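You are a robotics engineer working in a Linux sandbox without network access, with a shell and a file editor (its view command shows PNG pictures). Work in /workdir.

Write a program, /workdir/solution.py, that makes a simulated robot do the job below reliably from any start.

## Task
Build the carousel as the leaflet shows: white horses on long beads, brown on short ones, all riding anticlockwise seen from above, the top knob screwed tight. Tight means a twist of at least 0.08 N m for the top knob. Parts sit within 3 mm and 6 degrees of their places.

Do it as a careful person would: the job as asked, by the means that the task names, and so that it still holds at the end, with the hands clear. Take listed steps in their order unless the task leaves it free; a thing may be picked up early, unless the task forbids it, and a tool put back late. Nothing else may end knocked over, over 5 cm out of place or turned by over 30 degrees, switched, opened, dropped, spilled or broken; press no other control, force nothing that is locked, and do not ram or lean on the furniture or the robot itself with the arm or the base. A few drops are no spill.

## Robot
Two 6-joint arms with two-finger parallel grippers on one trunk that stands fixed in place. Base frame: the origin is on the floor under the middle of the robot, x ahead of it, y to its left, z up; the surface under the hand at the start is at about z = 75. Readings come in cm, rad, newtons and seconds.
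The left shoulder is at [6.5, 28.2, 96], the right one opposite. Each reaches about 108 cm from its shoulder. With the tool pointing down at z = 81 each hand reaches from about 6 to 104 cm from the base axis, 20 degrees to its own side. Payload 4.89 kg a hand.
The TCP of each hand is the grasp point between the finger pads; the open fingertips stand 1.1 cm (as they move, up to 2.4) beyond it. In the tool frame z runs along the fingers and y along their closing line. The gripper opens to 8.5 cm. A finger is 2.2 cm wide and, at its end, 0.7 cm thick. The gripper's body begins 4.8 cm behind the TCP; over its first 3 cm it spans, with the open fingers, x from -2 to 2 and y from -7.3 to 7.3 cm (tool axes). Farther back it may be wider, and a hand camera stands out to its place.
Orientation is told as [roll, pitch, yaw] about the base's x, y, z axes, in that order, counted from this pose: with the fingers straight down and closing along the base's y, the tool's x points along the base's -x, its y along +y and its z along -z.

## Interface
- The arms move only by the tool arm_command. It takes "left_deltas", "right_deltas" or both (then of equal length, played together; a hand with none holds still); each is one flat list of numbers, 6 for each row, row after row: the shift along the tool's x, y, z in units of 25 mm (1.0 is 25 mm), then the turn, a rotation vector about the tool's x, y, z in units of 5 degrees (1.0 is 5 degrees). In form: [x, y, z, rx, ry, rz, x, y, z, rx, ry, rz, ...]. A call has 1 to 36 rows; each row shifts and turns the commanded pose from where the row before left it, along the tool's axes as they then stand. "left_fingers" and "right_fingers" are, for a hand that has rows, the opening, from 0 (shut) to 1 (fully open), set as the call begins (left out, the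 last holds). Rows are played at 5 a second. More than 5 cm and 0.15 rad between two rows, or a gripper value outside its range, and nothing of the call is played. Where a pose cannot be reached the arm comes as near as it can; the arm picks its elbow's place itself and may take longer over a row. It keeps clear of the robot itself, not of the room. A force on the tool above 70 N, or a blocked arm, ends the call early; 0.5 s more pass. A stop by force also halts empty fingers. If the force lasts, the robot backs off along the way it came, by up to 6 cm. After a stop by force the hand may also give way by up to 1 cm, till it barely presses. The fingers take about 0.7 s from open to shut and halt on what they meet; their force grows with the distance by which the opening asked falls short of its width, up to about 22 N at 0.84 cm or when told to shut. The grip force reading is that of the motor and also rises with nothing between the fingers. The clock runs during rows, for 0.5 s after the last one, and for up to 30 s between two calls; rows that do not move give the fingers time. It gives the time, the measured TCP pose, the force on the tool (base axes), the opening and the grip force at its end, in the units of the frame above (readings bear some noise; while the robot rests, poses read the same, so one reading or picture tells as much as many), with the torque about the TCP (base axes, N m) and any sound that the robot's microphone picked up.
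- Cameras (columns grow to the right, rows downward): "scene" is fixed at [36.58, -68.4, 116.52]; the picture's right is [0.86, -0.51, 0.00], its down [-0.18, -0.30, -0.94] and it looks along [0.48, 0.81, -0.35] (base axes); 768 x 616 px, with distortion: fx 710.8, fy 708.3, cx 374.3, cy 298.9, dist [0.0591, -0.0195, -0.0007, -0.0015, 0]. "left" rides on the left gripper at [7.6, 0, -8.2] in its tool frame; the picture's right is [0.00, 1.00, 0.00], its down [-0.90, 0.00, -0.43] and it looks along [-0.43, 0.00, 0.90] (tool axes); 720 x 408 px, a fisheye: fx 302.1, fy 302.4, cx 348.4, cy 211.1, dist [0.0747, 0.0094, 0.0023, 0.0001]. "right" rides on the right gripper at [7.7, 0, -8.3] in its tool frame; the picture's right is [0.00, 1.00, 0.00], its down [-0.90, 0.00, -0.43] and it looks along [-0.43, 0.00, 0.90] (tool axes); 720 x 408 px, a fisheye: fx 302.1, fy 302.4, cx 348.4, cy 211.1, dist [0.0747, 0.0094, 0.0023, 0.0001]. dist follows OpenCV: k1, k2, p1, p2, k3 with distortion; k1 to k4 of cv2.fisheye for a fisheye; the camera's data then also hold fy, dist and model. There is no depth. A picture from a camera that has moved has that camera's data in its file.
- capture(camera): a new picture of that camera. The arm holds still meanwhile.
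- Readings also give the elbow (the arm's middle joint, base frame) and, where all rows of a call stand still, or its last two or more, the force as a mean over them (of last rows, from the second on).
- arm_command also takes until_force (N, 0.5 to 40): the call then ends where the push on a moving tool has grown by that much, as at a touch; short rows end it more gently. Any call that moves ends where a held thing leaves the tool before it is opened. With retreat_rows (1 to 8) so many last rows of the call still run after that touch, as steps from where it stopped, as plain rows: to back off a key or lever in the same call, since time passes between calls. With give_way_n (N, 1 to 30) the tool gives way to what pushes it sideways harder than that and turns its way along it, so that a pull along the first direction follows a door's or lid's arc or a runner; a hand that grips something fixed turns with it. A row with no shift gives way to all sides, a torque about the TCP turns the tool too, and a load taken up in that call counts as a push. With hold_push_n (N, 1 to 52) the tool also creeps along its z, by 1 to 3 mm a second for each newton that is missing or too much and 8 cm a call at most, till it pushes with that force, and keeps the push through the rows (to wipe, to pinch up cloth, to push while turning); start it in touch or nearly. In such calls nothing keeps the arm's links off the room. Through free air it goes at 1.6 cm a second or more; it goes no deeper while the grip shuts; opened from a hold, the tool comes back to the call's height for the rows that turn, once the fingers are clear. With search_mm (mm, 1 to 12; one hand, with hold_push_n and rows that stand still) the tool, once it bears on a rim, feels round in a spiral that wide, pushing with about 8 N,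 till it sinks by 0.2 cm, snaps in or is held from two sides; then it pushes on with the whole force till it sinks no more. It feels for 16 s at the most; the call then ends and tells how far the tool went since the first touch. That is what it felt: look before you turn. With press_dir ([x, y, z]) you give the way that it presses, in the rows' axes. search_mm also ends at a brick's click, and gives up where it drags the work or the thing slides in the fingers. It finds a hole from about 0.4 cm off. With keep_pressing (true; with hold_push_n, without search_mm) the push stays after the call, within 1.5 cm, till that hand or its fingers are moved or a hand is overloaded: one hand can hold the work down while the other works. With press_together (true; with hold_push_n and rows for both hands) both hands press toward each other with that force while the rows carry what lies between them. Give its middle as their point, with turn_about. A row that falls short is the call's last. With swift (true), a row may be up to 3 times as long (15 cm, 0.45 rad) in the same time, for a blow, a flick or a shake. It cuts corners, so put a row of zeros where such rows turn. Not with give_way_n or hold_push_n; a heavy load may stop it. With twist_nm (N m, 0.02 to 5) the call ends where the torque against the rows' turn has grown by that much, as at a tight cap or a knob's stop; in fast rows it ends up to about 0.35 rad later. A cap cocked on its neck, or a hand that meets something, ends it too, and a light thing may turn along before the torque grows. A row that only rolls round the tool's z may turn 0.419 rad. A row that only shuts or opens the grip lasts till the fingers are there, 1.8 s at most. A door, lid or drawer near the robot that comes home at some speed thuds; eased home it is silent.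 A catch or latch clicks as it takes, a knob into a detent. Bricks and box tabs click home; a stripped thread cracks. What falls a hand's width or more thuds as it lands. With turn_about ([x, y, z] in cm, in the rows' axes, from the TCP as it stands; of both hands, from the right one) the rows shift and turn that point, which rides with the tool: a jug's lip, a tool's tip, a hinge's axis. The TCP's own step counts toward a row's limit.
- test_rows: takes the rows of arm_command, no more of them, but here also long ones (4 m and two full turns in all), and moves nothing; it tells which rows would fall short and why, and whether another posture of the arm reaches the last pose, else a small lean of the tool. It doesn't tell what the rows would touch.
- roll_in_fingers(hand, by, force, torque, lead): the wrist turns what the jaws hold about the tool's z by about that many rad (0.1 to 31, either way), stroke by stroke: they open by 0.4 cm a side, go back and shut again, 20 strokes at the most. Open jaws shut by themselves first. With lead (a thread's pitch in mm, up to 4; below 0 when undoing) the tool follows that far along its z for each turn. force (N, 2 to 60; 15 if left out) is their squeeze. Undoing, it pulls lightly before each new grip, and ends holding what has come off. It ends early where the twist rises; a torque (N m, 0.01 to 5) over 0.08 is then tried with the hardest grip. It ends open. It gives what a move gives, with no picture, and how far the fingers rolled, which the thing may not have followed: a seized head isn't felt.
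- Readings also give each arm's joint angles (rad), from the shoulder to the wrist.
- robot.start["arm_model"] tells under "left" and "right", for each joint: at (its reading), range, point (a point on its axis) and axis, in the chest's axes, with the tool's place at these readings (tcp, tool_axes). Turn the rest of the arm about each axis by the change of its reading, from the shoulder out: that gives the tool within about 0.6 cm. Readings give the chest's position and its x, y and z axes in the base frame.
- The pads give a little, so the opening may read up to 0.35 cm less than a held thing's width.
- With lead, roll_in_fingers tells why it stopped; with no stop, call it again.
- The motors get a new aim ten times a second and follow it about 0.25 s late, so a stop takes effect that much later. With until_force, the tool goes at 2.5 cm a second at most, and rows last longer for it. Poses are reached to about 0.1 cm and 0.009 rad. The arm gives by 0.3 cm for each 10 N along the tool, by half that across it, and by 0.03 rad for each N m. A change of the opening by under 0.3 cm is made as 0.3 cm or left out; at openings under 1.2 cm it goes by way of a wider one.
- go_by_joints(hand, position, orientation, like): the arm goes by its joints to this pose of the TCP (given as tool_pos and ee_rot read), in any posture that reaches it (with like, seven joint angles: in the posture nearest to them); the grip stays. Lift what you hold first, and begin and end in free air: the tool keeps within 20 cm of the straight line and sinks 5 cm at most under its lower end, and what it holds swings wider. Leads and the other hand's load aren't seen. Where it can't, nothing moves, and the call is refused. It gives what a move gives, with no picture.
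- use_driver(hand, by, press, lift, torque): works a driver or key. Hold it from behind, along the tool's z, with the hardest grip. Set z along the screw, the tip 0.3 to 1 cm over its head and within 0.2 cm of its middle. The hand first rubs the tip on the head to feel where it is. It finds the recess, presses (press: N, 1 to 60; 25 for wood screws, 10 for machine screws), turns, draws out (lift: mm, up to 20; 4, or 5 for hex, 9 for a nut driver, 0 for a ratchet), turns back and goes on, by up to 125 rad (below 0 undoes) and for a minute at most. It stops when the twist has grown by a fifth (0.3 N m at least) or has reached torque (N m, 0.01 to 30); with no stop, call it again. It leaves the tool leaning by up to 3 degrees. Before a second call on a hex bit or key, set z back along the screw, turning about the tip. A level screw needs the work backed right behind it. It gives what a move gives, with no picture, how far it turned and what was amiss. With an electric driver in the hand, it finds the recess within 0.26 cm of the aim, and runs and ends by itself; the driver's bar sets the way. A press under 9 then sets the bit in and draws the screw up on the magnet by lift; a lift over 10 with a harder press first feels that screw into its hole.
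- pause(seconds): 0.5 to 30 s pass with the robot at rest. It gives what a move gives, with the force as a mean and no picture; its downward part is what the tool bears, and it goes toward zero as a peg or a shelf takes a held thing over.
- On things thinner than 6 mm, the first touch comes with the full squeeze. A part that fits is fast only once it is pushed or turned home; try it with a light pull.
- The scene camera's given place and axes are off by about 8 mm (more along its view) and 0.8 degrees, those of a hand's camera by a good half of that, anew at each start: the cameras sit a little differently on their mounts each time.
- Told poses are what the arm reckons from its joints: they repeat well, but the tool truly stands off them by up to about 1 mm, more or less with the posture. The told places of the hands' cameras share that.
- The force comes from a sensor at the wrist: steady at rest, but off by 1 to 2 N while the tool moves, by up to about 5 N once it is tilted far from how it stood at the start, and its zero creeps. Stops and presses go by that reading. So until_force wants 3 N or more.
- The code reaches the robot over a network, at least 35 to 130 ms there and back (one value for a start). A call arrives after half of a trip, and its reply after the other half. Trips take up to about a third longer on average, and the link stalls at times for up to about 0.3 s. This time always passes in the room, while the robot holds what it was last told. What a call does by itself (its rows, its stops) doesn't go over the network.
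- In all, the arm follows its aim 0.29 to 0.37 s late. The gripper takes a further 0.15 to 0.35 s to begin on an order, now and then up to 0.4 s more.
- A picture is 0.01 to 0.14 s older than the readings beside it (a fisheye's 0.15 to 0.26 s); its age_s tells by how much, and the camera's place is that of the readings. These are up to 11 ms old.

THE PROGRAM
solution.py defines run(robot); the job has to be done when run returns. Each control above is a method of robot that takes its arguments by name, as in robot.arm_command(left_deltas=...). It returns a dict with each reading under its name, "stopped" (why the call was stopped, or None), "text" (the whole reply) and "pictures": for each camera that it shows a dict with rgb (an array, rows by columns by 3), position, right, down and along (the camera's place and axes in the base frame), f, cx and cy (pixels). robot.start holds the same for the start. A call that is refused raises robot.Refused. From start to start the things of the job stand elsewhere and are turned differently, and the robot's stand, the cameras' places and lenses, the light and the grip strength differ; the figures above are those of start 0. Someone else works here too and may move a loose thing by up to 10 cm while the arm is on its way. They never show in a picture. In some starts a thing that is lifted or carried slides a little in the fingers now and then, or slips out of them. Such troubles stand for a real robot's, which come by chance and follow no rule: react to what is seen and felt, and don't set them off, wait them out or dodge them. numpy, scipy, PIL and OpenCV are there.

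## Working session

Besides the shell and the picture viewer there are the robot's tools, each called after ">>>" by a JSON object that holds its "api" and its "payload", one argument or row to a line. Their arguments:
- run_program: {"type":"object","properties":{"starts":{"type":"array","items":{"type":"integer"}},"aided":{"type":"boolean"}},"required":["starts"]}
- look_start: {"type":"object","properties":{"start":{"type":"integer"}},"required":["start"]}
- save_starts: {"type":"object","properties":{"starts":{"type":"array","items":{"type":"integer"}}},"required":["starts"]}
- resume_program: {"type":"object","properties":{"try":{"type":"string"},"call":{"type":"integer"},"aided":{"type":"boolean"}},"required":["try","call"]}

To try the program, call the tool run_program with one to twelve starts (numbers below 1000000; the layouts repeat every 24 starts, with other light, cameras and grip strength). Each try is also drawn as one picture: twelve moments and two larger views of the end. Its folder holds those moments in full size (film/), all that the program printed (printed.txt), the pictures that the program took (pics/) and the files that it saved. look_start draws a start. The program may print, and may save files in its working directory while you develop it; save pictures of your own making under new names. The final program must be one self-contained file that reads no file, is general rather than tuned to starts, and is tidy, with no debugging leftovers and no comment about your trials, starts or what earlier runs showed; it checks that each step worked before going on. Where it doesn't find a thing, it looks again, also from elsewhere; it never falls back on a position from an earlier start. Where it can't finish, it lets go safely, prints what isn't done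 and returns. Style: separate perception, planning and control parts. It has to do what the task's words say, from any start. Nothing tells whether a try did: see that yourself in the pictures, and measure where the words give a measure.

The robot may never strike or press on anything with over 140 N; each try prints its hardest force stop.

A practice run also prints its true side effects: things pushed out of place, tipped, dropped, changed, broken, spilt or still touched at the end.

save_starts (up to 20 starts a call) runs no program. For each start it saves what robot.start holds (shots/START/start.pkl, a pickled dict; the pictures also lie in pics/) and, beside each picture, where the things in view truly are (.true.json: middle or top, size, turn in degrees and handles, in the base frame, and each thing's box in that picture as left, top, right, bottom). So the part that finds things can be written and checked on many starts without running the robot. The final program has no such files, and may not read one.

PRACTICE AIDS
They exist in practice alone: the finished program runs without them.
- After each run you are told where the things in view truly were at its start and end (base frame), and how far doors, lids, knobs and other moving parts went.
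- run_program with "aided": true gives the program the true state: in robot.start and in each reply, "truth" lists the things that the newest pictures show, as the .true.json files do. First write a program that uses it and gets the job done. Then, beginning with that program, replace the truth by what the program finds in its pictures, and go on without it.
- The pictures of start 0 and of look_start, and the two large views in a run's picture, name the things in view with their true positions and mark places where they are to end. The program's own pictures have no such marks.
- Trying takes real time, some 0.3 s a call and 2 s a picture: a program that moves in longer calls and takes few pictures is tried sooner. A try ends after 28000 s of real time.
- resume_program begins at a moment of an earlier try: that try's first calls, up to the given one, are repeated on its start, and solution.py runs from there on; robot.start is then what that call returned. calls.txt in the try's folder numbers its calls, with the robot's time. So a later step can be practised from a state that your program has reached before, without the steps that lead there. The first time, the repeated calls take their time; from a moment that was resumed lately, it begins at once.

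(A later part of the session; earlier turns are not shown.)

```bash
cd /workdir; cat src/50_planning.py
```

```text
# =============================================================================
# PLANNING: clearance, grasps and routes
# =============================================================================

PAD_GAP, AMPLE, LIFT = 0.22, 1.5, 2.6
AZIMUTHS = np.radians(np.arange(-180, 180, 12))
TILTS = np.radians([-45, -38, -30, -15, 0, 15, 30, 38, 45, 50, 55, 60])


def load_balls(kind, in_hand):
    """Balls, in the tool's frame, that fill a held part."""
    step = 0.8 if kind.high[0] < 4 else 1.3
    spans = [np.linspace(low + 0.3, high - 0.3, 2 + int((high - low - 0.6) / step)) for low, high in zip(kind.low, kind.high)]
    grid = np.stack(np.meshgrid(*spans), -1).reshape(-1, 3)
    depth = kind.distance(grid)
    shell = grid[(depth < 0.1) & (depth > -step)]
    return np.c_[apply(in_hand, shell), np.full(len(shell), 0.45)]


def clearances(world, side, tools, balls, skip=()):
    """Room between the arm and the ground and each thing, (poses, things + 1); negative if out of reach."""
    joints, slack = joints_for(side, tools)
    things = [t for t in world.things if t not in skip]
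    room = np.full((len(tools), len(things) + 1), AMPLE)
    room[slack <= 0] = -9.0
    able = np.nonzero(slack > 0)[0]
    if not len(able):
        return room
    points, radii = [apply(tools[able], balls[:, :3])], [balls[:, 3]]
    for (start, end, radius), count in zip(arm_chain(side, joints[able])[1], (2, 10, 6, 5)):
        points.append(np.linspace(start, end, count, axis=1))
        radii.append(np.full(count, radius + 0.8))
    points, radii = np.concatenate(points, 1), np.concatenate(radii)
    beside, above = world.off_board(points), points[..., 2] - BOARD_TOP
    to_board = np.where((beside > 0) & (above > 0), np.hypot(beside, above), np.maximum(beside, above))
    room[able, 0] = (np.minimum(to_board, points[..., 2] - TABLE_TOP) - radii).min(1)
    reach = radii[:, None] + AMPLE
    poses, corners = np.array([t.pose for t in things]), np.array([(t.kind.low, t.kind.high) for t in things])
    middles, halves = apply(poses, corners).mean(1), (np.abs(poses[:, :3, :3]) * np.diff(corners, axis=1) / 2).sum(2)
    overlap = ((points.min(0) - reach < (middles + halves)[:, None]) & (points.max(0) + reach > (middles - halves)[:, None])).all(2)
    for index in np.nonzero(overlap.any(1))[0]:
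        near = np.nonzero(overlap[index])[0]
        rows, cols = np.nonzero((np.abs(points[:, near] - middles[index]) < halves[index] + reach[near]).all(2))
        if len(rows):
            np.minimum.at(room[:, index + 1], able[rows], things[index].distance(points[rows, near[cols]]) - radii[near[cols]])
    return room


def crowding(world, side, tools, balls, skip=(), sweep=np.zeros((1, 3))):
    """Cost of tool poses, each swept through some offsets: infinite if one touches a thing or is out of reach."""
    swept = shifted(tools[:, None], sweep)
    joints, slack = joints_for(side, swept)
    slack, live = slack.min(1), np.nonzero(slack.min(1) > 0)[0]
    strain = (0.6 * (joints[:, 0, 4] - np.pi / 2) ** 2 + 2 * np.maximum(0, 0.8 - joints[..., 2].min(1))
              + 0.05 * np.maximum(0, -SIDES[side] * tools[:, 1, 3] - 8))
    room = clearances(world, side, swept[live, 0], balls, skip)
    live, room = live[room.min(1) > 0], room[room.min(1) > 0]
    if len(live) and swept.shape[1] > 1:
        rest = clearances(world, side, swept[live, 1:].reshape(-1, 4, 4), balls, skip)
        room = np.minimum(room, rest.reshape(len(live), swept.shape[1] - 1, -1).min(1))
    cost = np.full(len(tools), np.inf)
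    tight = np.where(room > 0, np.exp(-np.abs(room) / 0.35) - np.exp(-AMPLE / 0.35), np.inf)
    cost[live] = np.maximum(tight, 0).sum(1) + np.exp(-slack[live] / 0.04) + strain[live]
    return cost


def way_out(world, side, tool, opening, leeway=0.0):
    """For open fingers round a part: the cheapest straight way in and out, as cost and offset."""
    along = axis(tool, 2)
    ways = 4.5 * unit(np.array([UP - along, -along, UP, 0.25 * UP - unit(along * (1, 1, 0))]))
    sweep = ways[:, None] * np.linspace(0, 1, 6)[:, None]
    costs = crowding(world, side, np.array([tool] * len(ways)), gripper_balls(opening, leeway), sweep=sweep)
    costs += 0.05 * np.arange(len(ways))
    return costs.min(), ways[costs.argmin()]


@dataclass
class Grasp:
    side: str
    pinch: Pinch
    tool: np.ndarray
    opening: float
    cost: float
    way: np.ndarray = None


def overhang(tools, width):
    """For tool poses in a part's frame, how far the pads stand out below its foot; negative if they end above it."""
    return -apply(tools, [(x, 0, fingertip(width)) for x in (-PAD_HALF, PAD_HALF)])[..., 2].min(-1)


def pinch_poses(world, thing, pinch):
    """Tool poses that take this pinch, with the pads clear of the ground now and, if they can be, once it is turned over."""
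    rotation, centre = thing.pose[:3, :3], apply(thing.pose, [pinch.centre])[0]
    if pinch.closing is None and thing.upright:
        lines = [about(UP, azimuth)[:, 1] for azimuth in AZIMUTHS]
    else:
        line = unit(np.cross(UP, rotation[:, 2])) if pinch.closing is None else rotation @ pinch.closing
        lines = [line, -line] if abs(line[2]) < (0.55 if thing.overturned else 0.4) else []
    tools = []
    tip = fingertip(pinch.width)
    for line, tilt in itertools.product(lines, TILTS):
        level = tool_rotation(bearing(line) + np.pi / 2, tilt)
        aim = swing_between(level[:, 1], line * np.sign(line @ level[:, 1])) @ level
        corners = centre + np.array([(x, 0, pinch.depth) for x in (-PAD_HALF, PAD_HALF)]) @ aim.T
        shift = np.zeros(3)
        if thing.overturned:
            far_flank = rotation[:, 1] * np.sign(aim[:, 2] @ rotation[:, 1])
            shift -= far_flank * max(0.0, ((corners - centre) @ far_flank).max() + PAD_GAP - thing.kind.high[1])
        elif not thing.upright and aim[:, 2] @ rotation[:, 2] < -0.5:
            shift += rotation[:, 2] * np.clip(0.1 + pinch.floor - apply(inverse(thing.pose), corners)[:, 2].min(), 0.0, 0.15)
        floor = world.ground(centre[None])[0] if not thing.upright else thing.pose[2, 3] + pinch.floor
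        sag = abs(line[2]) * (pinch.width / 2 + 1.5)
        shift += UP * max(0.0, floor + PAD_GAP + sag - (corners + shift)[:, 2].min())
        tools.append(frame(centre + shift - (tip - pinch.depth) * aim[:, 2], aim))
    return np.array(tools).reshape(-1, 4, 4)


def find_grasps(world, thing, wanted):
    """The grasps with room for the open fingers, among those that wanted(tools in the part's frame, pinch) allows."""
    grasps = []
    for pinch in thing.kind.pinches:
        tools = pinch_poses(world, thing, pinch)
        tools = tools[wanted(inverse(thing.pose) @ tools, pinch)]
        makes = [(1.5, 0.0, 0.0), (0.8, 0.0, 1.0)] + [(1.0, 0.22, 1.8)] * (not thing.upright)
        for side, (spare, higher, penalty) in itertools.product(SIDES, makes):
            poses, opening = shifted(tools, higher * UP), pinch.width + spare
            costs = crowding(world, side, poses, gripper_balls(opening)) + penalty + pinch.cost
            grasps += [Grasp(side, pinch, tool, opening, cost) for tool, cost in zip(poses, costs) if cost < np.inf]
    return grasps


def close_on(thing, tips):
    """For pads whose ends are at these poses: the tool centred on the part, the width held, and the grip's flaws."""
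    local = apply(inverse(tips) @ thing.pose, thing.kind.skin).astype(np.float32)
    spanned = (np.abs(local[..., 0]) < PAD_HALF) & (local[..., 2] < 0) & (local[..., 2] > -3.6)
    contacts = []
    for sign in (1, -1):
        outward = np.where(spanned, sign * local[..., 1], -9.0)
        touching = spanned & (outward > outward.max(1, keepdims=True) - 0.08)
        contacts.append((local * touching[..., None]).sum(1) / np.maximum(1, touching.sum(1))[:, None])
    contacts = np.array(contacts)
    span, centre = contacts[0] - contacts[1], contacts.mean(0)
    widths = np.clip(span[:, 1] + 0.05, 0.5, 8.0)
    hold = np.minimum(PAD_HALF - np.abs(contacts[..., 0]), -contacts[..., 2]).min(0)
    flaws = 6 * np.maximum(0, 0.55 - hold) + 12 * (span[:, 0] ** 2 + span[:, 2] ** 2) / widths ** 2 + 5 * np.maximum(0, widths - 5.4)
    tools = tips @ frame(centre * (0, 1, 0) - fingertip(widths)[:, None] * UP)
    return tools, widths, apply(inverse(thing.pose) @ tips, centre[:, None])[:, 0], flaws


def search_grasps(world, thing, side):
    """Grasps of any make for a part in an awkward place, found by trial and refinement."""
    def tips_of(trials):
        lean = about(UP, trials[:, 0]) @ about((1, 0, 0), trials[:, 2])
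        return frame(thing.middle + trials[:, 3:], lean @ tool_rotation(0.0, trials[:, 1]))

    scale = np.array([1.0, 0.6, 0.25, *[0.45 * thing.kind.radius] * 3])
    trials = RANDOM.normal(size=(30000, 6)) * scale * (9, 1, 1, 1, 1, 1)
    for blur in (0.25, 0.18, 0.12, 0.08, 0.05, 0.03, 0.0):
        tips = tips_of(trials)
        slack = joints_for(side, shifted(tips @ frame(-2 * UP), np.array([[0 * UP], [(LIFT + 1) * UP]])))[1].min(0)
        kept = np.nonzero((slack > 0.02) & (tips[:, 2, 3] > world.ground(origin(tips)) + 0.3))[0][:3000]
        batches = [close_on(thing, batch) for batch in np.array_split(tips[kept], 6)]
        tools, widths, centres, flaws = map(np.concatenate, zip(*batches))
        costs, openings = np.full(len(kept), np.inf), np.round(2 * widths + 2.4) / 2
        for opening in np.unique(openings[flaws < 3]):
            rows = np.nonzero((openings == opening) & (flaws < 3))[0][:640]
            room = clearances(world, side, tools[rows], gripper_balls(min(opening, FULL_OPENING))).min(1)
            costs[rows] = flaws[rows] + np.interp(room, (-9, 0.12, 0.5), (200, 2, 0)) + np.exp(-slack[kept[rows]] / 0.04)
        elite = np.argsort(costs)[:min(40, np.isfinite(costs).sum())]
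        best = trials[kept[elite]]
        trials = np.concatenate([best] + [best + blur * scale * RANDOM.normal(size=best.shape) for _ in range(15)])
    grasps = [Grasp(side, Pinch(tuple(centres[i]), widths[i]), tools[i], openings[i], 1 + flaws[i]) for i in elite if flaws[i] < 2.2]
    for grasp in grasps:
        grasp.cost += crowding(world, side, grasp.tool[None], gripper_balls(grasp.opening))[0]
    return [grasp for grasp in grasps if grasp.cost < np.inf]


def price_grasp(world, thing, grasp):
    """Finds a grasp's way in, and adds to its cost what that way and the lift take."""
    if grasp.way is None:
        static = crowding(world, grasp.side, grasp.tool[None], gripper_balls(grasp.opening))[0]
        cost, grasp.way = way_out(world, grasp.side, grasp.tool, grasp.opening)
        lift = crowding(world, grasp.side, grasp.tool[None], gripper_balls(grasp.pinch.width), [thing],
                        np.linspace(0, LIFT + 1, 4)[:, None] * UP)[0]
        grasp.cost += max(cost, lift) - static
    return grasp.cost


@dataclass
class Drop:
    """Where a held part goes: the tool's pose there, the height it comes down from, the way out."""
    tool: np.ndarray
    part: np.ndarray
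    rise: float
    opening: float
    way: np.ndarray
    cost: float


def find_drops(world, side, thing, in_hand, width, seats, rise, prices=0.0, leeway=0.0):
    """The best few ways to lower a held part from rise above onto one of the seats, and to let go of it."""
    fall = np.clip(overhang(inverse(in_hand), width) + 0.18, 0.0, None if thing.kind.round else 0.2)
    tools = shifted(seats @ inverse(in_hand), fall * UP)
    column = np.linspace(0, rise, 2 + int(rise / 1.2))[:, None] * UP
    costs = prices + crowding(world, side, tools, gripper_balls(width, leeway), [thing], column)
    drops, before = [], thing.pose
    for index in np.argsort(costs)[:8]:
        thing.pose = seats[index]
        for spare, penalty in ((1.4, 0.0), (0.7, 1.0)) if costs[index] < np.inf and len(drops) < 3 else ():
            cost, way = way_out(world, side, tools[index], width + spare, leeway)
            if cost < np.inf:
                drops.append(Drop(tools[index], seats[index], rise, width + spare, way, costs[index] + cost + penalty))
                break
    thing.pose = before
    return drops


def raised(side, tool, height, back):
    """The tool lifted to a height and drawn toward its shoulder, or None if the arm can't."""
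    inward = unit((SHOULDER * (1, SIDES[side], 1) - origin(tool)) * (1, 1, 0))
    goal = shifted(tool, UP * max(0.0, height - tool[2, 3]) + back * inward)
    return goal if joints_for(side, goal)[1] > 0 else None


def refined(start, poses, step=1.0):
    return np.concatenate([straight(a, b, step, 0.05) for a, b in zip([start, *poses], poses)])


def find_route(world, side, start, goal, balls, skip=()):
    """Poses from start to goal: direct if there is room, else up, across and down with a halt at the corners."""
    ends = clearances(world, side, np.array([start, goal]), balls, skip)

    def is_free(first, poses, margin):
        fine = refined(first, poses)
        gaps = np.linalg.norm(origin(fine)[:, None] - np.array([origin(start), origin(goal)]), axis=2)
        needed = np.minimum(margin, (np.minimum(ends, margin) - 0.15 + 0.03 * gaps[..., None]).min(1))
        return (clearances(world, side, fine, balls, skip) > np.maximum(needed, -1.0)).all()

    for margin in (1.2, 0.3):
        for height, back in [(0, 0)] + [(h, b) for b in (0, 8, 16, 26) for h in (88, 93, 98, 104, 111)]:
            legs = []
            for end in (start, goal):
                tops = [raised(side, end, height, b) for b in (0, back)]
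                ways = [straight(end, top, 2.5) for top in tops if top is not None]
                legs.append(next((way for way in ways if is_free(end, way, margin)), None))
            if legs[0] is None or legs[1] is None:
                continue
            across = swinging(side, legs[0][-1], legs[1][-1])
            if is_free(legs[0][-1], across, margin):
                up, down = (np.concatenate([leg, leg[-1:]]) if np.abs(leg[-1] - end).max() > 1e-6 else leg[:0]
                            for leg, end in zip(legs, (start, goal)))
                return np.concatenate([up, across, down[:-1][::-1], [goal]])
    return None
```

```bash
cd /workdir; cat src/55_steps.py; cat build.py; cat dev/aid2.py dev/slip.py dev/lk.py dev/s1.py
```

```text
# =============================================================================
# PLANNING: which part to take, how, and where to bring it
# =============================================================================

HOVER, AWKWARD, HOPELESS = 0.6, 2.5, 7.0
WORK_BEARINGS = np.radians([135, 155, 180, 205, 225])
ASIDE, PARKED = ((58, 34, 108), 170, 0), ((53, 39, 108), -28, 28)
SURVEY = [((68, 22, 106), 170, 0), ((76, 24, 101), 80, 0), ((74, 28, 101), -22, 25), ((88, 24, 100), -25, 40), ((82, 7, 101), -38, 40)]


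@dataclass
class Plan:
    thing: Thing
    pose: np.ndarray        # of the part, with the end up that is to be on top
    grasp: Grasp
    turn: float = 0.0       # of the deck, to be made first

    @property
    def cost(self):
        return self.grasp.cost + (1.5 + 0.8 * abs(self.turn) if self.turn else 0.0)


def tilt_in(part_frame_tools):
    return np.degrees(np.arctan2(part_frame_tools[..., 2, 0], -part_frame_tools[..., 2, 2]))


def fit_for_mating(kind):
    """A filter for the grasps from which a part can be put on directly."""
    low, high = MATINGS[kind].tilts

    def wanted(tools, pinch):
        from_outside = kind.round or (pinch.closing[0] == 1) & (tools[:, 1, 2] > 0)
        return (tilt_in(tools) > low) & (tilt_in(tools) < high) & from_outside & (overhang(tools, pinch.width) < 0)
    return wanted


def fit_for_standing(tools, pinch):
    return (tilt_in(tools) > -47) & (tilt_in(tools) < 62)


def fit_for_laying(tools, pinch):
    return (np.abs(tools[:, 1, 2]) > 0.5) & (pinch.closing[0] == 1)


def ways_to_take(world, thing, wanted=None, shunned=()):
    """Pairs of a part's pose and a grasp; a lying part that is the same either way up has two poses."""
    flips = [0.0, np.pi] if thing.kind.reversible and not thing.upright else [0.0]
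    ways = []
    for pose in turned(thing.pose, thing.middle, about(UP, flips)):
        posed = Thing(thing.kind, pose)
        grasps = find_grasps(world, posed, wanted) if wanted else [g for side in SIDES for g in search_grasps(world, posed, side)]
        ways += [(pose, grasp) for grasp in grasps if not any(np.abs(grasp.tool - tool).max() < 0.3 for tool in shunned)]
    return ways


def seats_for(world, kind, socket):
    """All poses that a part may have when it is home, and how far above them it has to come in."""
    spins = frame(rotation=about(UP, AZIMUTHS if kind.round else np.zeros(1)))
    return world.seat(kind, socket) @ spins, MATINGS[kind].entry - MATINGS[kind].seat + HOVER


def spare_places(world, thing):
    """Poses on free parts of the board where a part can be stood or laid, the height to come in at, and their prices."""
    spots = apply(world.board, np.stack(np.meshgrid(np.arange(-20.0, 8), np.arange(-36.0, 37), [0.0]), -1).reshape(-1, 3))
    room = np.min([other.distance(spots + lift * UP) for other in world.things if other is not thing for lift in (0.4, 2.5)], 0)
    costs = (0.5 * np.maximum(0, 7.5 - room) + 0.03 * np.abs(spots[:, 1] - thing.middle[1])
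             + 0.04 * np.maximum(0, np.abs(spots[:, 1]) - 18) + 0.03 * np.abs(spots[:, 0] - 72))
    costs[(room < thing.kind.high[0] + 0.8) | (np.linalg.norm(spots - world.centre, axis=1) < 9.5 + thing.kind.high[0])] = np.inf
    spins, places, prices = frame(rotation=about(UP, AZIMUTHS[::2])), [], []
    for _ in range(8):
        index = costs.argmin()
        places += list(shifted(spins, spots[index]))
        prices += [costs[index]] * len(spins)
        costs[np.linalg.norm(spots - spots[index], axis=1) < 6] = np.inf
    seats = np.array(places)
    later = np.zeros(len(seats)) if thing.kind.round else cost_to_retake(world, thing, seats)
    if thing.upright:
        return seats, 2.0, prices + later
    stances = [shifted(world.settled(thing), -thing.middle * (1, 1, 0) - UP * world.ground(thing.middle[None])[0])]
    if not thing.kind.round and abs(thing.pose[2, 1]) < 0.7:
        stances += list(thing.kind.resting(2 * np.pi)[1:3])
    lying = [seats @ stance for stance in stances]
    extras = [later] + [5.0 + cost_to_retake(world, thing, poses) for poses in lying]
    return np.concatenate([seats, *lying]), 2.0, np.concatenate([prices + extra for extra in extras])


def cost_to_retake(world, thing, poses):
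    """For a part set down in these poses, alike but for place and yaw, the cost of the grasp that takes it on."""
    pinch, resting = thing.kind.pinches[0], Thing(thing.kind, poses[0])
    holds = inverse(resting.pose) @ pinch_poses(world, resting, pinch)
    holds = holds[(fit_for_mating(thing.kind) if resting.upright else fit_for_standing)(holds, pinch)]
    if not len(holds):
        return np.full(len(poses), HOPELESS)
    tools = poses @ holds[np.argmin(np.abs(tilt_in(holds) - 50))]
    sweep = unit(UP - axis(tools, 2))[:, None] * np.linspace(0, 4.5, 3)[:, None]
    costs = [crowding(world, side, tools, gripper_balls(pinch.width + 2), [thing], sweep) for side in SIDES]
    return np.minimum(HOPELESS, np.min(costs, 0))


def joint_travel(side, a, b):
    return np.abs(joints_for(side, a)[0] - joints_for(side, b)[0]).max(-1)


def best_drop(side, tool, drops):
    """Of some drops the cheapest for an arm that comes from this pose, and its cost."""
    costs = [drop.cost + 0.15 * joint_travel(side, tool, drop.tool) for drop in drops]
    return drops[np.argmin(costs)], min(costs)


def best_plan(world, plans, destination):
    """The plan that makes taking a part and setting it on one of destination()'s seats cheapest, and its cost."""
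    best, best_cost, least_drop, drops = None, np.inf, np.inf, {}
    for bound, plan in sorted(((plan.cost, plan) for plan in plans), key=lambda entry: entry[0]):
        if bound + min(least_drop, 2.0) > best_cost - 0.2:
            break
        grasp, in_hand = plan.grasp, inverse(plan.grasp.tool) @ plan.pose
        hold = np.round(in_hand[:3, 2:] if plan.thing.kind.round else in_hand[:3], 1)
        key = (plan.turn, grasp.side, id(grasp.pinch), *np.round(2 * hold[:, -1]), *hold[:, :-1].ravel())
        if key not in drops:
            with world.turned_by(plan.turn):
                drops[key] = find_drops(world, grasp.side, plan.thing, in_hand, grasp.pinch.width, *destination())
        if drops[key]:
            drop_cost = best_drop(grasp.side, grasp.tool, drops[key])[1]
            least_drop = min(least_drop, drop_cost)
            if bound + drop_cost < best_cost and price_grasp(world, plan.thing, grasp) < np.inf and plan.cost + drop_cost < best_cost:
                best, best_cost = plan, plan.cost + drop_cost
    return best, best_cost


def turn_to_front(world, socket, heading=np.pi):
    return wrap(heading - bearing(axis(world.socket(socket), 0)))


def plan_round(world):
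    """The sockets in the order in which an anticlockwise turn brings them to the front, and about that turn's angle."""
    turns = [turn_to_front(world, socket, np.pi + 0.12) for socket in range(len(SOCKETS))]
    first = np.argmin(np.abs(turns))
    return [(first - step) % len(SOCKETS) for step in range(len(SOCKETS))], turns[first] + np.radians(232)


def plan_mating(world, kind, socket, shunned=()):
    """A plan that takes a part of this kind straight to its seat, after a turn of the deck if need be; or None."""
    turns = [0.0]
    if socket is not None and any(world.stacks):
        turns = [0.0] * int(abs(turn_to_front(world, socket)) < 1.2) + list(turn_to_front(world, socket, WORK_BEARINGS))
    plans = [Plan(thing, pose, grasp, turn) for thing in world.of(kind)
             for pose, grasp in ways_to_take(world, thing, fit_for_mating(kind), shunned) for turn in turns]
    return best_plan(world, plans, lambda: seats_for(world, kind, socket))[0]


def plan_staging(world, thing, shunned=()):
    """A plan that sets a part down on a free place, from where it is easy to take; or None."""
    places, options = spare_places(world, thing), []
    for wanted in (fit_for_laying if thing.overturned else fit_for_standing, None):
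        plans = [Plan(thing, pose, grasp) for pose, grasp in ways_to_take(world, thing, wanted, shunned)]
        options.append(best_plan(world, plans, lambda: places))
        if options[-1][0] and options[-1][0].cost < AWKWARD:
            break
    return min(options, key=lambda option: option[1])[0]


def ease_of_taking(world, thing):
    """The cost of a part's cheapest plain grasp."""
    cost = np.inf
    for grasp in sorted((grasp for _, grasp in ways_to_take(world, thing, fit_for_standing)), key=lambda grasp: grasp.cost):
        if grasp.cost < cost - 0.2:
            cost = min(cost, price_grasp(world, thing, grasp))
    return cost


def plan_clearing(world, shunned=()):
    """A plan that moves a part which is where the deck will turn, or which the carousel will cut off; or None."""
    outline = Thing(OUTLINE, world.base.pose, loose=False)
    for thing in [t for t in world.things if t.loose and t.kind not in (POLE, DECK, CANOPY)]:
        under = outline.distance(apply(thing.pose, thing.kind.skin)).min() < 0.3
        if under or thing.middle[0] > world.centre[0] and np.linalg.norm(thing.middle - world.centre) < 24:
            world.things.append(outline)
            later = np.inf if under else ease_of_taking(world, thing)
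            world.things.remove(outline)
            plan = plan_staging(world, thing, shunned) if later > AWKWARD else None
            if plan and plan.cost < later - 0.5:
                return plan
    return None


def neighbours(world, things):
    """The small loose parts that stand round these things, nearest first."""
    gaps = {other: min(thing.distance(other.middle[None])[0] for thing in things) for other in world.things
            if other.loose and other not in things and other.kind not in (POLE, DECK, CANOPY)}
    return sorted((other for other in gaps if gaps[other] < 14), key=gaps.get)


@dataclass
class Drag:
    """A turn of the deck by the top of one of its poles."""
    socket: int
    grasp: Grasp
    angle: float
    follow: float           # the share of the turn that the hand, and with it the pole, makes too


def drag_poses(world, socket, tool, angles, follow):
    twisted = turned(tool, origin(world.socket(socket)), about(UP, (follow - 1) * angles))
    return turned(twisted, world.centre, about(UP, angles))


def plan_drag(world, angle):
    """A drag that gives the deck as much of a turn as one grasp can, or None."""
    pinch = POLE.pinches[-1]
    opening = pinch.width + 1.5
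    for share in (1.0, 0.5, 0.34, 0.2):
        steps, options = angle * share * np.linspace(0, 1, 7), []
        for (socket, stack), side, follow in itertools.product(enumerate(world.stacks), SIDES, (1.0, 0.5, 0.0)):
            if not stack or len(stack) == 3 and follow < 1:
                continue
            tools = pinch_poses(world, stack[0], pinch)
            tools = tools[np.isin(np.round(tilt_in(inverse(stack[0].pose) @ tools)), (30, 45))]
            arcs = drag_poses(world, socket, tools[:, None], steps, follow)
            joints, slack = joints_for(side, shifted(arcs[:, :, None], np.array([0 * UP, 4 * UP])))
            arcs = arcs[(slack.min((1, 2)) > 0.04) & (np.abs(np.diff(joints, axis=1)).max((1, 2, 3)) < 1.0)]
            costs = np.zeros(len(arcs))
            for index, step in enumerate(steps):
                with world.turned_by(step):
                    costs = np.maximum(costs, crowding(world, side, arcs[:, index], gripper_balls(opening)))
            options += [(Drag(socket, Grasp(side, pinch, arc[0], opening, cost + 0.3 * len(stack)), steps[-1], follow), arc[-1])
                        for arc, cost in zip(arcs, costs) if cost < AWKWARD + 1 / share]
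        for drag, end in sorted(options, key=lambda option: option[0].grasp.cost):
            cost, drag.grasp.way = way_out(world, drag.grasp.side, drag.grasp.tool, opening)
            with world.turned_by(drag.angle):
                if cost + way_out(world, drag.grasp.side, end, opening)[0] < np.inf:
                    return drag
    return None


def plan_righting(world, socket):
    """A grasp of a pole's top, and a pose near it from which the camera sees the pole and the deck; or None."""
    pole = world.stacks[socket][0]
    ways = ways_to_take(world, pole, lambda tools, pinch: (pinch is POLE.pinches[-1]) & (tilt_in(tools) > 40))
    for grasp in sorted((grasp for _, grasp in ways), key=lambda grasp: grasp.cost):
        places = shifted(grasp.tool, 2.5 * UP - np.outer((7.5, 5.0), unit(axis(grasp.tool, 0) * (1, 1, 0))))
        places = places[clearances(world, grasp.side, places, gripper_balls(grasp.opening)).min(1) > 0.5]
        if len(places) and price_grasp(world, pole, grasp) < np.inf:
            return grasp, places[0]
    return None


def plan_heading(world, horse):
    """The cheapest grasp by which a horse on its pole can be turned, or None."""
    grasps = sorted((grasp for _, grasp in ways_to_take(world, horse, fit_for_mating(horse.kind))), key=lambda grasp: grasp.cost)
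    return next((grasp for grasp in grasps if price_grasp(world, horse, grasp) < np.inf), None)


def standoffs(hover, kind):
    """Tool poses back from the hover, from where the camera sees past the held part to its entry."""
    back = -unit(axis(hover, 0) * (1, 1, 0))
    reach = 1.15 * kind.high[1] + 3.6
    return shifted(hover, [back * (reach - less) + rise * UP for less in (0.0, 1.3) for rise in (0.4, 2.0, 4.5, 8.0)])


def holding_upright(tool, in_hand, kind, seat):
    """The tool's pose next to this one that has the held part on the seat."""
    part = tool @ in_hand
    rotation = swing_between(axis(part, 2), axis(seat, 2)) @ part[:3, :3] if kind.round else seat[:3, :3]
    return frame(origin(seat), rotation) @ inverse(in_hand)


def dither(tool, attempt):
    """Level offsets to try round an entry, first along the camera's line of sight."""
    ahead = about(UP, attempt * np.pi / 4) @ unit(axis(tool, 0) * (1, 1, 0))
    across = np.cross(UP, ahead)
    return (0.14 + 0.05 * attempt) * np.array([0 * ahead, ahead, -ahead, across, -across])


def station(side, position, azimuth, tilt):
    """A pose given for the left hand, with angles in degrees, as it is for either hand."""
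    return frame(np.multiply(position, (1, SIDES[side], 1)), tool_rotation(SIDES[side] * np.radians(azimuth), np.radians(tilt)))


def survey_stations(side, vary):
    """Poses from which one hand's camera sees its half of the table; vary moves them about."""
    stations = []
    for position, azimuth, tilt in SURVEY:
        moved = station(side, position + RANDOM.uniform((-5, -4, 0), (0, 4, 3)), azimuth + RANDOM.uniform(-8, 8), tilt)
        stations.append(moved if vary and joints_for(side, moved)[1] > 0.03 else station(side, position, azimuth, tilt))
    return stations


def knob_tool(world, azimuth, height):
    return frame(world.centre * (1, 1, 0) + height * UP, tool_rotation(azimuth + np.pi, np.radians(-30)))


def plan_strokes(world, height):
    """The arm with the widest easy swing round the knob, and the azimuths where a stroke begins and ends."""
    azimuths, options = np.radians(np.arange(80, -81, -5)), []
    for side in SIDES:
        tools = np.array([knob_tool(world, azimuth, height) for azimuth in azimuths])
        easy = joints_for(side, shifted(tools[:, None], np.array([0 * UP, 4 * UP])))[1].min(1) > 0.1
        runs, count = ndimage.label(easy)
        for run in range(1, count + 1):
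            span = azimuths[runs == run]
            options.append((len(span), side, span[0], span[-1]))
    return max(options)[1:]
import glob,sys
files=sorted(glob.glob('/workdir/src/[0-9]*.py'))
def text(upto='99',extra=()):
    return ('\n\n\n'.join(open(f).read().strip('\n') for f in [f for f in files if f.split('/')[-1][:2]<=upto]+list(extra))+'\n')
def final():
    import re
    t='\n'.join(l for l in text().split('\n') if not l.endswith('# DEV'))
    t=t.replace(', np.sqrt(np.diag(doubt)) * spread)',')')
    return re.sub(r'\n{4,}','\n\n\n',t)
if __name__=='__main__':
    upto=sys.argv[1] if len(sys.argv)>1 else '99'
    open('/workdir/solution.py','w').write(final() if upto=='final' else text(upto,sys.argv[2:]))
    open('/workdir/dev/lib.py','w').write(text())
import builtins, pickle, time, os, traceback
np.set_printoptions(precision=2,suppress=True,linewidth=200)
DEV={'looks':0,'calls':0}
KINDS={k.name:k for k in LOOSE_KINDS+[BASE,HOLDER,STOP,PEG,RAILS,LEAFLET]}
def log(*a):
    with open('log.txt','a') as f: builtins.print(*a,file=f)
def angles(tool):
    y=tool[:3,1]; az=bearing(np.cross(y,UP))+np.pi; a=np.array([np.cos(az),np.sin(az),0])
    if tool[:3,0]@a*np.abs(tool[2,2])<0: az+=np.pi; a=-a
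    return int(round(np.degrees(wrap(az)))),int(round(np.degrees(np.arctan2(tool[:3,2]@a,-tool[2,2]))))
def show(h,poses,options):
    L=h.reading; x=[l for l in L['text'].split('\n') if not l.startswith(('left','right','clock','chest','truth','stopped')) and l.strip()]
    log('      .%d'%DEV['calls'],h.side[0],'t',L['clock'],'n',len(poses)-1,h.read('tool_pos'),'e',origin(h.pose)-origin(poses[-1]),'F',h.read('force'),h.read('torque')[2],'w',h.width,','.join(k[:9] for k in options),(L['stopped'] or '')[:70],' | '.join(x)[:200])
def state(b):
    w=b.world
    S=dict(calls=DEV['calls'],mounts={s:h.mount for s,h in b.hands.items()},aims={s:h.aim for s,h in b.hands.items()})
    if w:
        S.update(board=w.board,things=[(t.kind.name,t.pose,t.loose) for t in w.things],carousel=[w.things.index(t) for t in w.carousel],stacks=[[w.things.index(t) for t in s] for s in w.stacks],
            loads={s:(w.things.index(h.load.thing),vars(h.load.pinch),h.load.in_hand,h.load.width) for s,h in b.hands.items() if h.load and h.load.thing in w.things})
    return S
def world_from(S):
    w=World(S['board']); w.things=[Thing(KINDS[n],p,l) for n,p,l in S['things']]; w.base=w.things[0]
    w.carousel=[w.things[i] for i in S['carousel']]; w.stacks=[[w.things[i] for i in s] for s in S['stacks']]
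    return w
def keep(h,picture):
    d=dict(picture); d['rgb']=cv2.imencode('.png',np.asarray(d['rgb']))[1]; T=DEV.get('truth') or []
    if isinstance(T,dict): T=T['things']
    d.update(side=h.side,tool=h.pose,width=h.width,state=state(DEV['b']),truth=T)
    os.makedirs('looks',exist_ok=True); pickle.dump(d,open('looks/%03d.pkl'%DEV['looks'],'wb'))
    tip=apply(h.pose,[(0,0,1.5)])[0]
    near=sorted(T,key=lambda t:np.linalg.norm(np.array(t['centre'])-tip))[:3] if h.mount is not None and tip[2]<100 else []
    log('   LOOK',DEV['looks'],'call',DEV['calls'],'cpu %.0f'%time.process_time(),'; '.join('%s %s y%d t%d z%.1f'%(t['name'].split()[-1],t['centre'],t['yaw'],t['tilt'],t['foot_top_z'][0]) for t in near)); DEV['looks']+=1
def note_world(b):
    w=b.world
    log('WORLD call',DEV['calls'],w.centre,'; '.join('%s %s%s'%(t.kind.name,t.middle.round(1),'' if t.upright else ' lying') for t in w.things if t.loose))
    pickle.dump(state(b),open('state_%04d.pkl'%DEV['calls'],'wb'))
def attach(b,robot):
    DEV['b']=b
    class Counting:
        start=robot.start
        def __getattr__(s,name):
            def call(**k):
                r=getattr(robot,name)(**k); DEV['calls']+=1
                if name=='capture': DEV['truth']=r.get('truth')
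                return r
            return call
    for h in b.hands.values(): h.robot=Counting()
_run=run
def run(robot):
    try: _run(robot)
    except Exception: log(traceback.format_exc()); print('CRASH')
_attach=attach
def attach(b,robot):
    _attach(b,robot)
    rng=np.random.default_rng(int(abs(robot.start['left_tool_pos'][0]*1000+robot.start['pictures']['left']['f']*1000)))
    st={'load':None,'left':0}
    for h in b.hands.values():
        def wrapped(h=h,inner=h.robot):
            class Slippery:
                start=robot.start
                def __getattr__(s,name): return getattr(inner,name)
                def arm_command(s,**k):
                    key=h.side+'_deltas'; rows=np.reshape(k[key],(-1,6))
                    if h.load is None or h.side+'_fingers' in k: return inner.arm_command(**k)
                    if st['load'] is not h.load:
                        p=0.12 if h.load.thing.kind is DECK else 0.3
                        st['load']=h.load; st['left']=int(rng.integers(4,90)) if rng.random()<p else 10**6
                    if len(rows)<=st['left']:
                        st['left']-=len(rows); return inner.arm_command(**k)
                    n=max(1,st['left']); st['left']=10**6
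                    inner.arm_command(**{**k,key:rows[:n].ravel().tolist()})
                    inner.arm_command(**{key:[0.0]*12,h.side+'_fingers':min(1.0,(h.width+0.9)/8.5)})
                    r=dict(inner.arm_command(**{key:[0.0]*6,h.side+'_fingers':0.0})); r['stopped']='the held thing left the tool (INJECTED)'
                    log('INJECT',h.load.thing.kind.name,r[h.side+'_tool_pos'])
                    return r
            return Slippery()
        h.robot=wrapped()
"""helpers to replay looks"""
import sys,os,pickle,time,glob; sys.path[:0]=['/workdir/dev','/workdir']
import lib
from lib import *
exec(open('/workdir/dev/aid2.py').read().split('_run=run')[0])
lib.log=print
src=open('/workdir/dev/data.py').read(); exec(src[src.index('def overlay'):])
def look(run,n):
    d=pickle.load(open(f'/workdir/runs/{run}/looks/{n:03d}.pkl','rb')); d['rgb']=cv2.imdecode(d['rgb'],1)
    m=d['state']['mounts'][d['side']]
    v=View(d,d['tool'],d['width'],np.eye(4) if m is None else m); v.truth=d['truth']; v.S=d['state']; v.side=d['side']
    w=world_from(v.S) if 'board' in v.S else None
    v.load=None
    if w and v.side in v.S['loads']:
        i,p,ih,wd=v.S['loads'][v.side]; v.load=Load(w.things[i],Pinch(**p),ih,wd)
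    return v,w
def full(v): return np.ascontiguousarray(v.rgb[:,:,::-1])
if __name__=='__main__':
    sheet([label(full(look(a.split(':')[0],int(a.split(':')[1]))[0]),a) for a in sys.argv[1:]],2)
"""replay the surveys of a run: python s1.py run first last"""
from lk import *
run=sys.argv[1]
for a in sys.argv[2:]:
    lo,hi=map(int,a.split('-'))
    V=[look(run,n) for n in range(lo,hi+1)]
    views=[v for v,w in V]; w=V[-1][1]
    t=time.time()
    if w is None:
        m=look(run,hi+1)[0].S['mounts']
        for v in views: v.camera=v.told@m[v.side]
        w=find_board(views); find_leaflet(w,views)
    lib.log=lambda *a:print(*a) if 'horse' in str(a) else None
    find_parts(w,views); print('cpu',time.time()-t)
    for th in w.things:
        if th.loose and 'horse' in th.kind.name: print(th.kind.name,th.middle,'up',th.pose[2,:3])
    pickle.dump(dict(board=w.board,things=[(t.kind.name,t.pose,t.loose) for t in w.things],carousel=[w.things.index(t) for t in w.carousel],stacks=[[w.things.index(t) for t in s] for s in w.stacks]),open(f'/tmp/w_{run}_{lo}.pkl','wb'))
```

```bash
cd /workdir; grep -n "INJECT\|TROUBLE\|WORLD\|cand pole\|FETCH" runs/023_start204/log.txt | sed -n '1,200p' | cut -c1-170 | tail -60
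```

```text
29:   cand pole 0.45 0.78 267.0 [74.    9.53 81.18] 1.0
30:   cand pole 0.39 0.74 244.5 [74.    4.56 81.18] 1.0
31:   cand pole 0.37 0.81 263.0 [74.02 14.55 81.19] 1.0
32:   cand pole 0.32 0.79 259.0 [73.99 -0.56 81.19] 1.0
42:WORLD call 34 [ 85.01 -10.54  75.9 ] deck [86.5 17.  77.6]; canopy [ 86.5 -38.2  78.1]; column [65.  15.5 80.1]; pole [74.   9.5 81.2]; pole [74.   4.6 81.2]; pole [74
43:WORLD call 34 [ 85.01 -10.54  75.9 ] deck [86.5 17.  77.6]; canopy [ 86.5 -38.2  78.1]; column [65.  15.5 80.1]; pole [74.   9.5 81.2]; pole [74.   4.6 81.2]; pole [74
44:FETCH deck [86.54 17.03 77.59] left (-24, 50) w 3.2 open 4.7 cost 0.6 [0.  0.  4.5]
59:TROUBLE Slipped the deck slipped out of the fingers
87:   cand pole 0.48 0.73 240.5 [74.02  9.49 81.19] 1.0
88:   cand pole 0.41 0.76 220.5 [74.04  4.55 81.18] 1.0
89:   cand pole 0.39 0.83 261.0 [74.03 14.53 81.19] 1.0
90:   cand pole 0.3 0.65 210.5 [74.01 -0.6  81.2 ] 1.0
100:WORLD call 76 [ 85.01 -10.54  75.9 ] deck [87.  17.1 77.6]; canopy [ 86.5 -38.1  78.1]; column [65.  15.5 80.1]; pole [74.   9.5 81.2]; pole [74.   4.5 81.2]; pole [7
101:FETCH deck [87.04 17.09 77.59] left (-24, 50) w 3.2 open 4.7 cost 0.5 [-1.74  0.77  4.08]
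131:WORLD call 96 [ 85.06 -10.41  75.9 ] canopy [ 86.5 -38.1  78.1]; column [65.  15.5 80.1]; pole [74.   9.5 81.2]; pole [74.   4.5 81.2]; pole [74.  14.5 81.2]; pole [7
132:FETCH column [65.01 15.52 80.09] left (156, 30) w 2.7 open 4.2 cost 0.2 [ 1.06 -0.47  4.35]
158:WORLD call 115 [ 85.   -10.38  75.9 ] canopy [ 86.5 -38.1  78.1]; pole [74.   9.5 81.2]; pole [74.   4.5 81.2]; pole [74.  14.5 81.2]; pole [74.  -0.6 81.2]; white ho
159:FETCH pole [74.03 14.53 81.19] left (-36, 30) w 0.8 open 2.3 cost 0.2 [-0.94  0.68  4.35]
201:FETCH pole [74.02  9.49 81.19] left (-36, 30) w 0.8 open 2.3 cost 0.2 [-0.94  0.68  4.35]
215:INJECT pole [79.34, -4.83, 87.42]
216:      .164 l t 346.2 n 3 [79.34 -4.83 87.42] e [-1.5   1.43  0.13] F [-0.6 -0.1 -0.7] 0.08 w 0.0  the held thing left the tool (INJECTED) 
254:   cand pole 0.37 0.73 225.5 [73.98  4.48 81.19] 1.0
255:   cand pole 0.34 0.67 292.5 [75.66 -0.12 76.28] -0.0
265:WORLD call 205 [ 85.01 -10.55  75.9 ] canopy [ 86.6 -38.1  78.1]; pole [74.   4.5 81.2]; pole [75.7 -0.1 76.3] lying; white horse [66.8  8.9 78.7]; white horse [65.  
267:TROUBLE Mislaid the pole isn't on its seat
293:   cand pole 0.33 0.71 303.0 [75.7  -0.09 76.29] -0.0
294:   cand pole 0.32 0.72 240.0 [74.    4.44 81.19] 1.0
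295:   cand pole 0.31 0.2 280.0 [ 74.26 -41.05  81.19] 1.0
296:   cand pole 0.17 0.13 243.0 [74.13  9.3  81.27] 1.0
297:   cand pole 0.15 0.19 249.0 [ 74.34 -45.16  76.41] -0.08
298:   cand pole 0.14 0.05 242.5 [ 81.84 -16.9   79.3 ] 0.0
308:WORLD call 237 [ 85.01 -10.55  75.9 ] canopy [ 86.6 -38.2  78.1]; pole [75.7 -0.1 76.3] lying; pole [74.   4.4 81.2]; white horse [66.8  8.9 78.7]; white horse [65.  
334:   cand pole 0.37 0.78 193.0 [73.98  4.4  81.2 ] 1.0
335:   cand pole 0.36 0.57 142.0 [73.71 -0.59 81.2 ] 1.0
336:   cand pole 0.34 0.16 333.0 [ 74.17 -41.07  81.2 ] 1.0
337:   cand pole 0.19 0.15 219.5 [ 81.49 -11.28  79.46] -0.12
338:   cand pole 0.18 0.07 192.0 [74.1   9.65 81.2 ] 1.0
339:   cand pole 0.15 0.17 307.0 [ 73.95 -46.06  76.3 ] -0.0
340:   cand pole 0.15 0.09 259.5 [ 81.49 -17.15  79.3 ] -0.0
350:WORLD call 269 [ 84.98 -10.58  75.9 ] canopy [ 86.5 -38.2  78.1]; pole [74.   4.4 81.2]; pole [73.7 -0.6 81.2]; white horse [65.   0.8 78.7]; white horse [66.8  8.9 7
351:FETCH pole [73.98  4.4  81.2 ] left (-36, 30) w 0.8 open 2.3 cost 0.2 [-0.94  0.68  4.35]
391:FETCH pole [73.71 -0.59 81.2 ] right (0, 30) w 0.8 open 2.3 cost 0.2 [-1.16 -0.    4.35]
417:TROUBLE Mislaid no pole is to be seen
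444:   cand pole 0.27 0.26 203.0 [ 74.28 -40.94  81.19] 1.0
445:   cand pole 0.23 0.7 305.0 [75.7  -0.09 76.3 ] -0.0
455:WORLD call 356 [ 84.98 -10.57  75.9 ] canopy [ 86.6 -38.1  78.1]; pole [75.7 -0.1 76.3] lying; white horse [65.   0.8 78.7]; white horse [66.8  8.9 78.7]; brown horse
456:FETCH short bead [74.7  -4.01 76.6 ] left (-108, 15) w 1.8 open 3.3 cost 1.1 [0.18 0.56 4.46]
476:FETCH white horse [66.78  8.91 78.69] left (72, 0) w 1.5 open 3.0 cost 0.1 [ 0.  -0.   4.5]
495:FETCH short bead [71.1  -8.14 76.6 ] right (-180, 0) w 1.8 open 3.3 cost 0.7 [0.  0.  4.5]
515:FETCH short bead [70.07 -6.57 76.6 ] right (-84, 0) w 1.8 open 3.3 cost 0.7 [0.  0.  4.5]
534:FETCH short bead [69.99 -6.5  76.6 ] right (168, 0) w 1.8 open 3.3 cost 0.7 [0.  0.  4.5]
553:FETCH short bead [70.03 -6.58 76.6 ] right (96, 0) w 1.8 open 3.3 cost 0.7 [0.  0.  4.5]
572:FETCH short bead [70.05 -6.56 76.6 ] right (-132, 0) w 1.8 open 3.3 cost 0.7 [0.  0.  4.5]
591:FETCH short bead [70.02 -6.57 76.6 ] right (-132, 0) w 1.8 open 3.3 cost 0.7 [0.  0.  4.5]
610:FETCH short bead [70.03 -6.5  76.6 ] left (36, 0) w 1.8 open 3.3 cost 0.7 [0.  0.  4.5]
630:FETCH short bead [69.99 -6.53 76.6 ] right (108, 0) w 1.8 open 3.3 cost 0.7 [0.  0.  4.5]
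651:FETCH short bead [69.98 -6.54 76.6 ] right (-180, 0) w 1.8 open 3.3 cost 0.7 [0.  0.  4.5]
```

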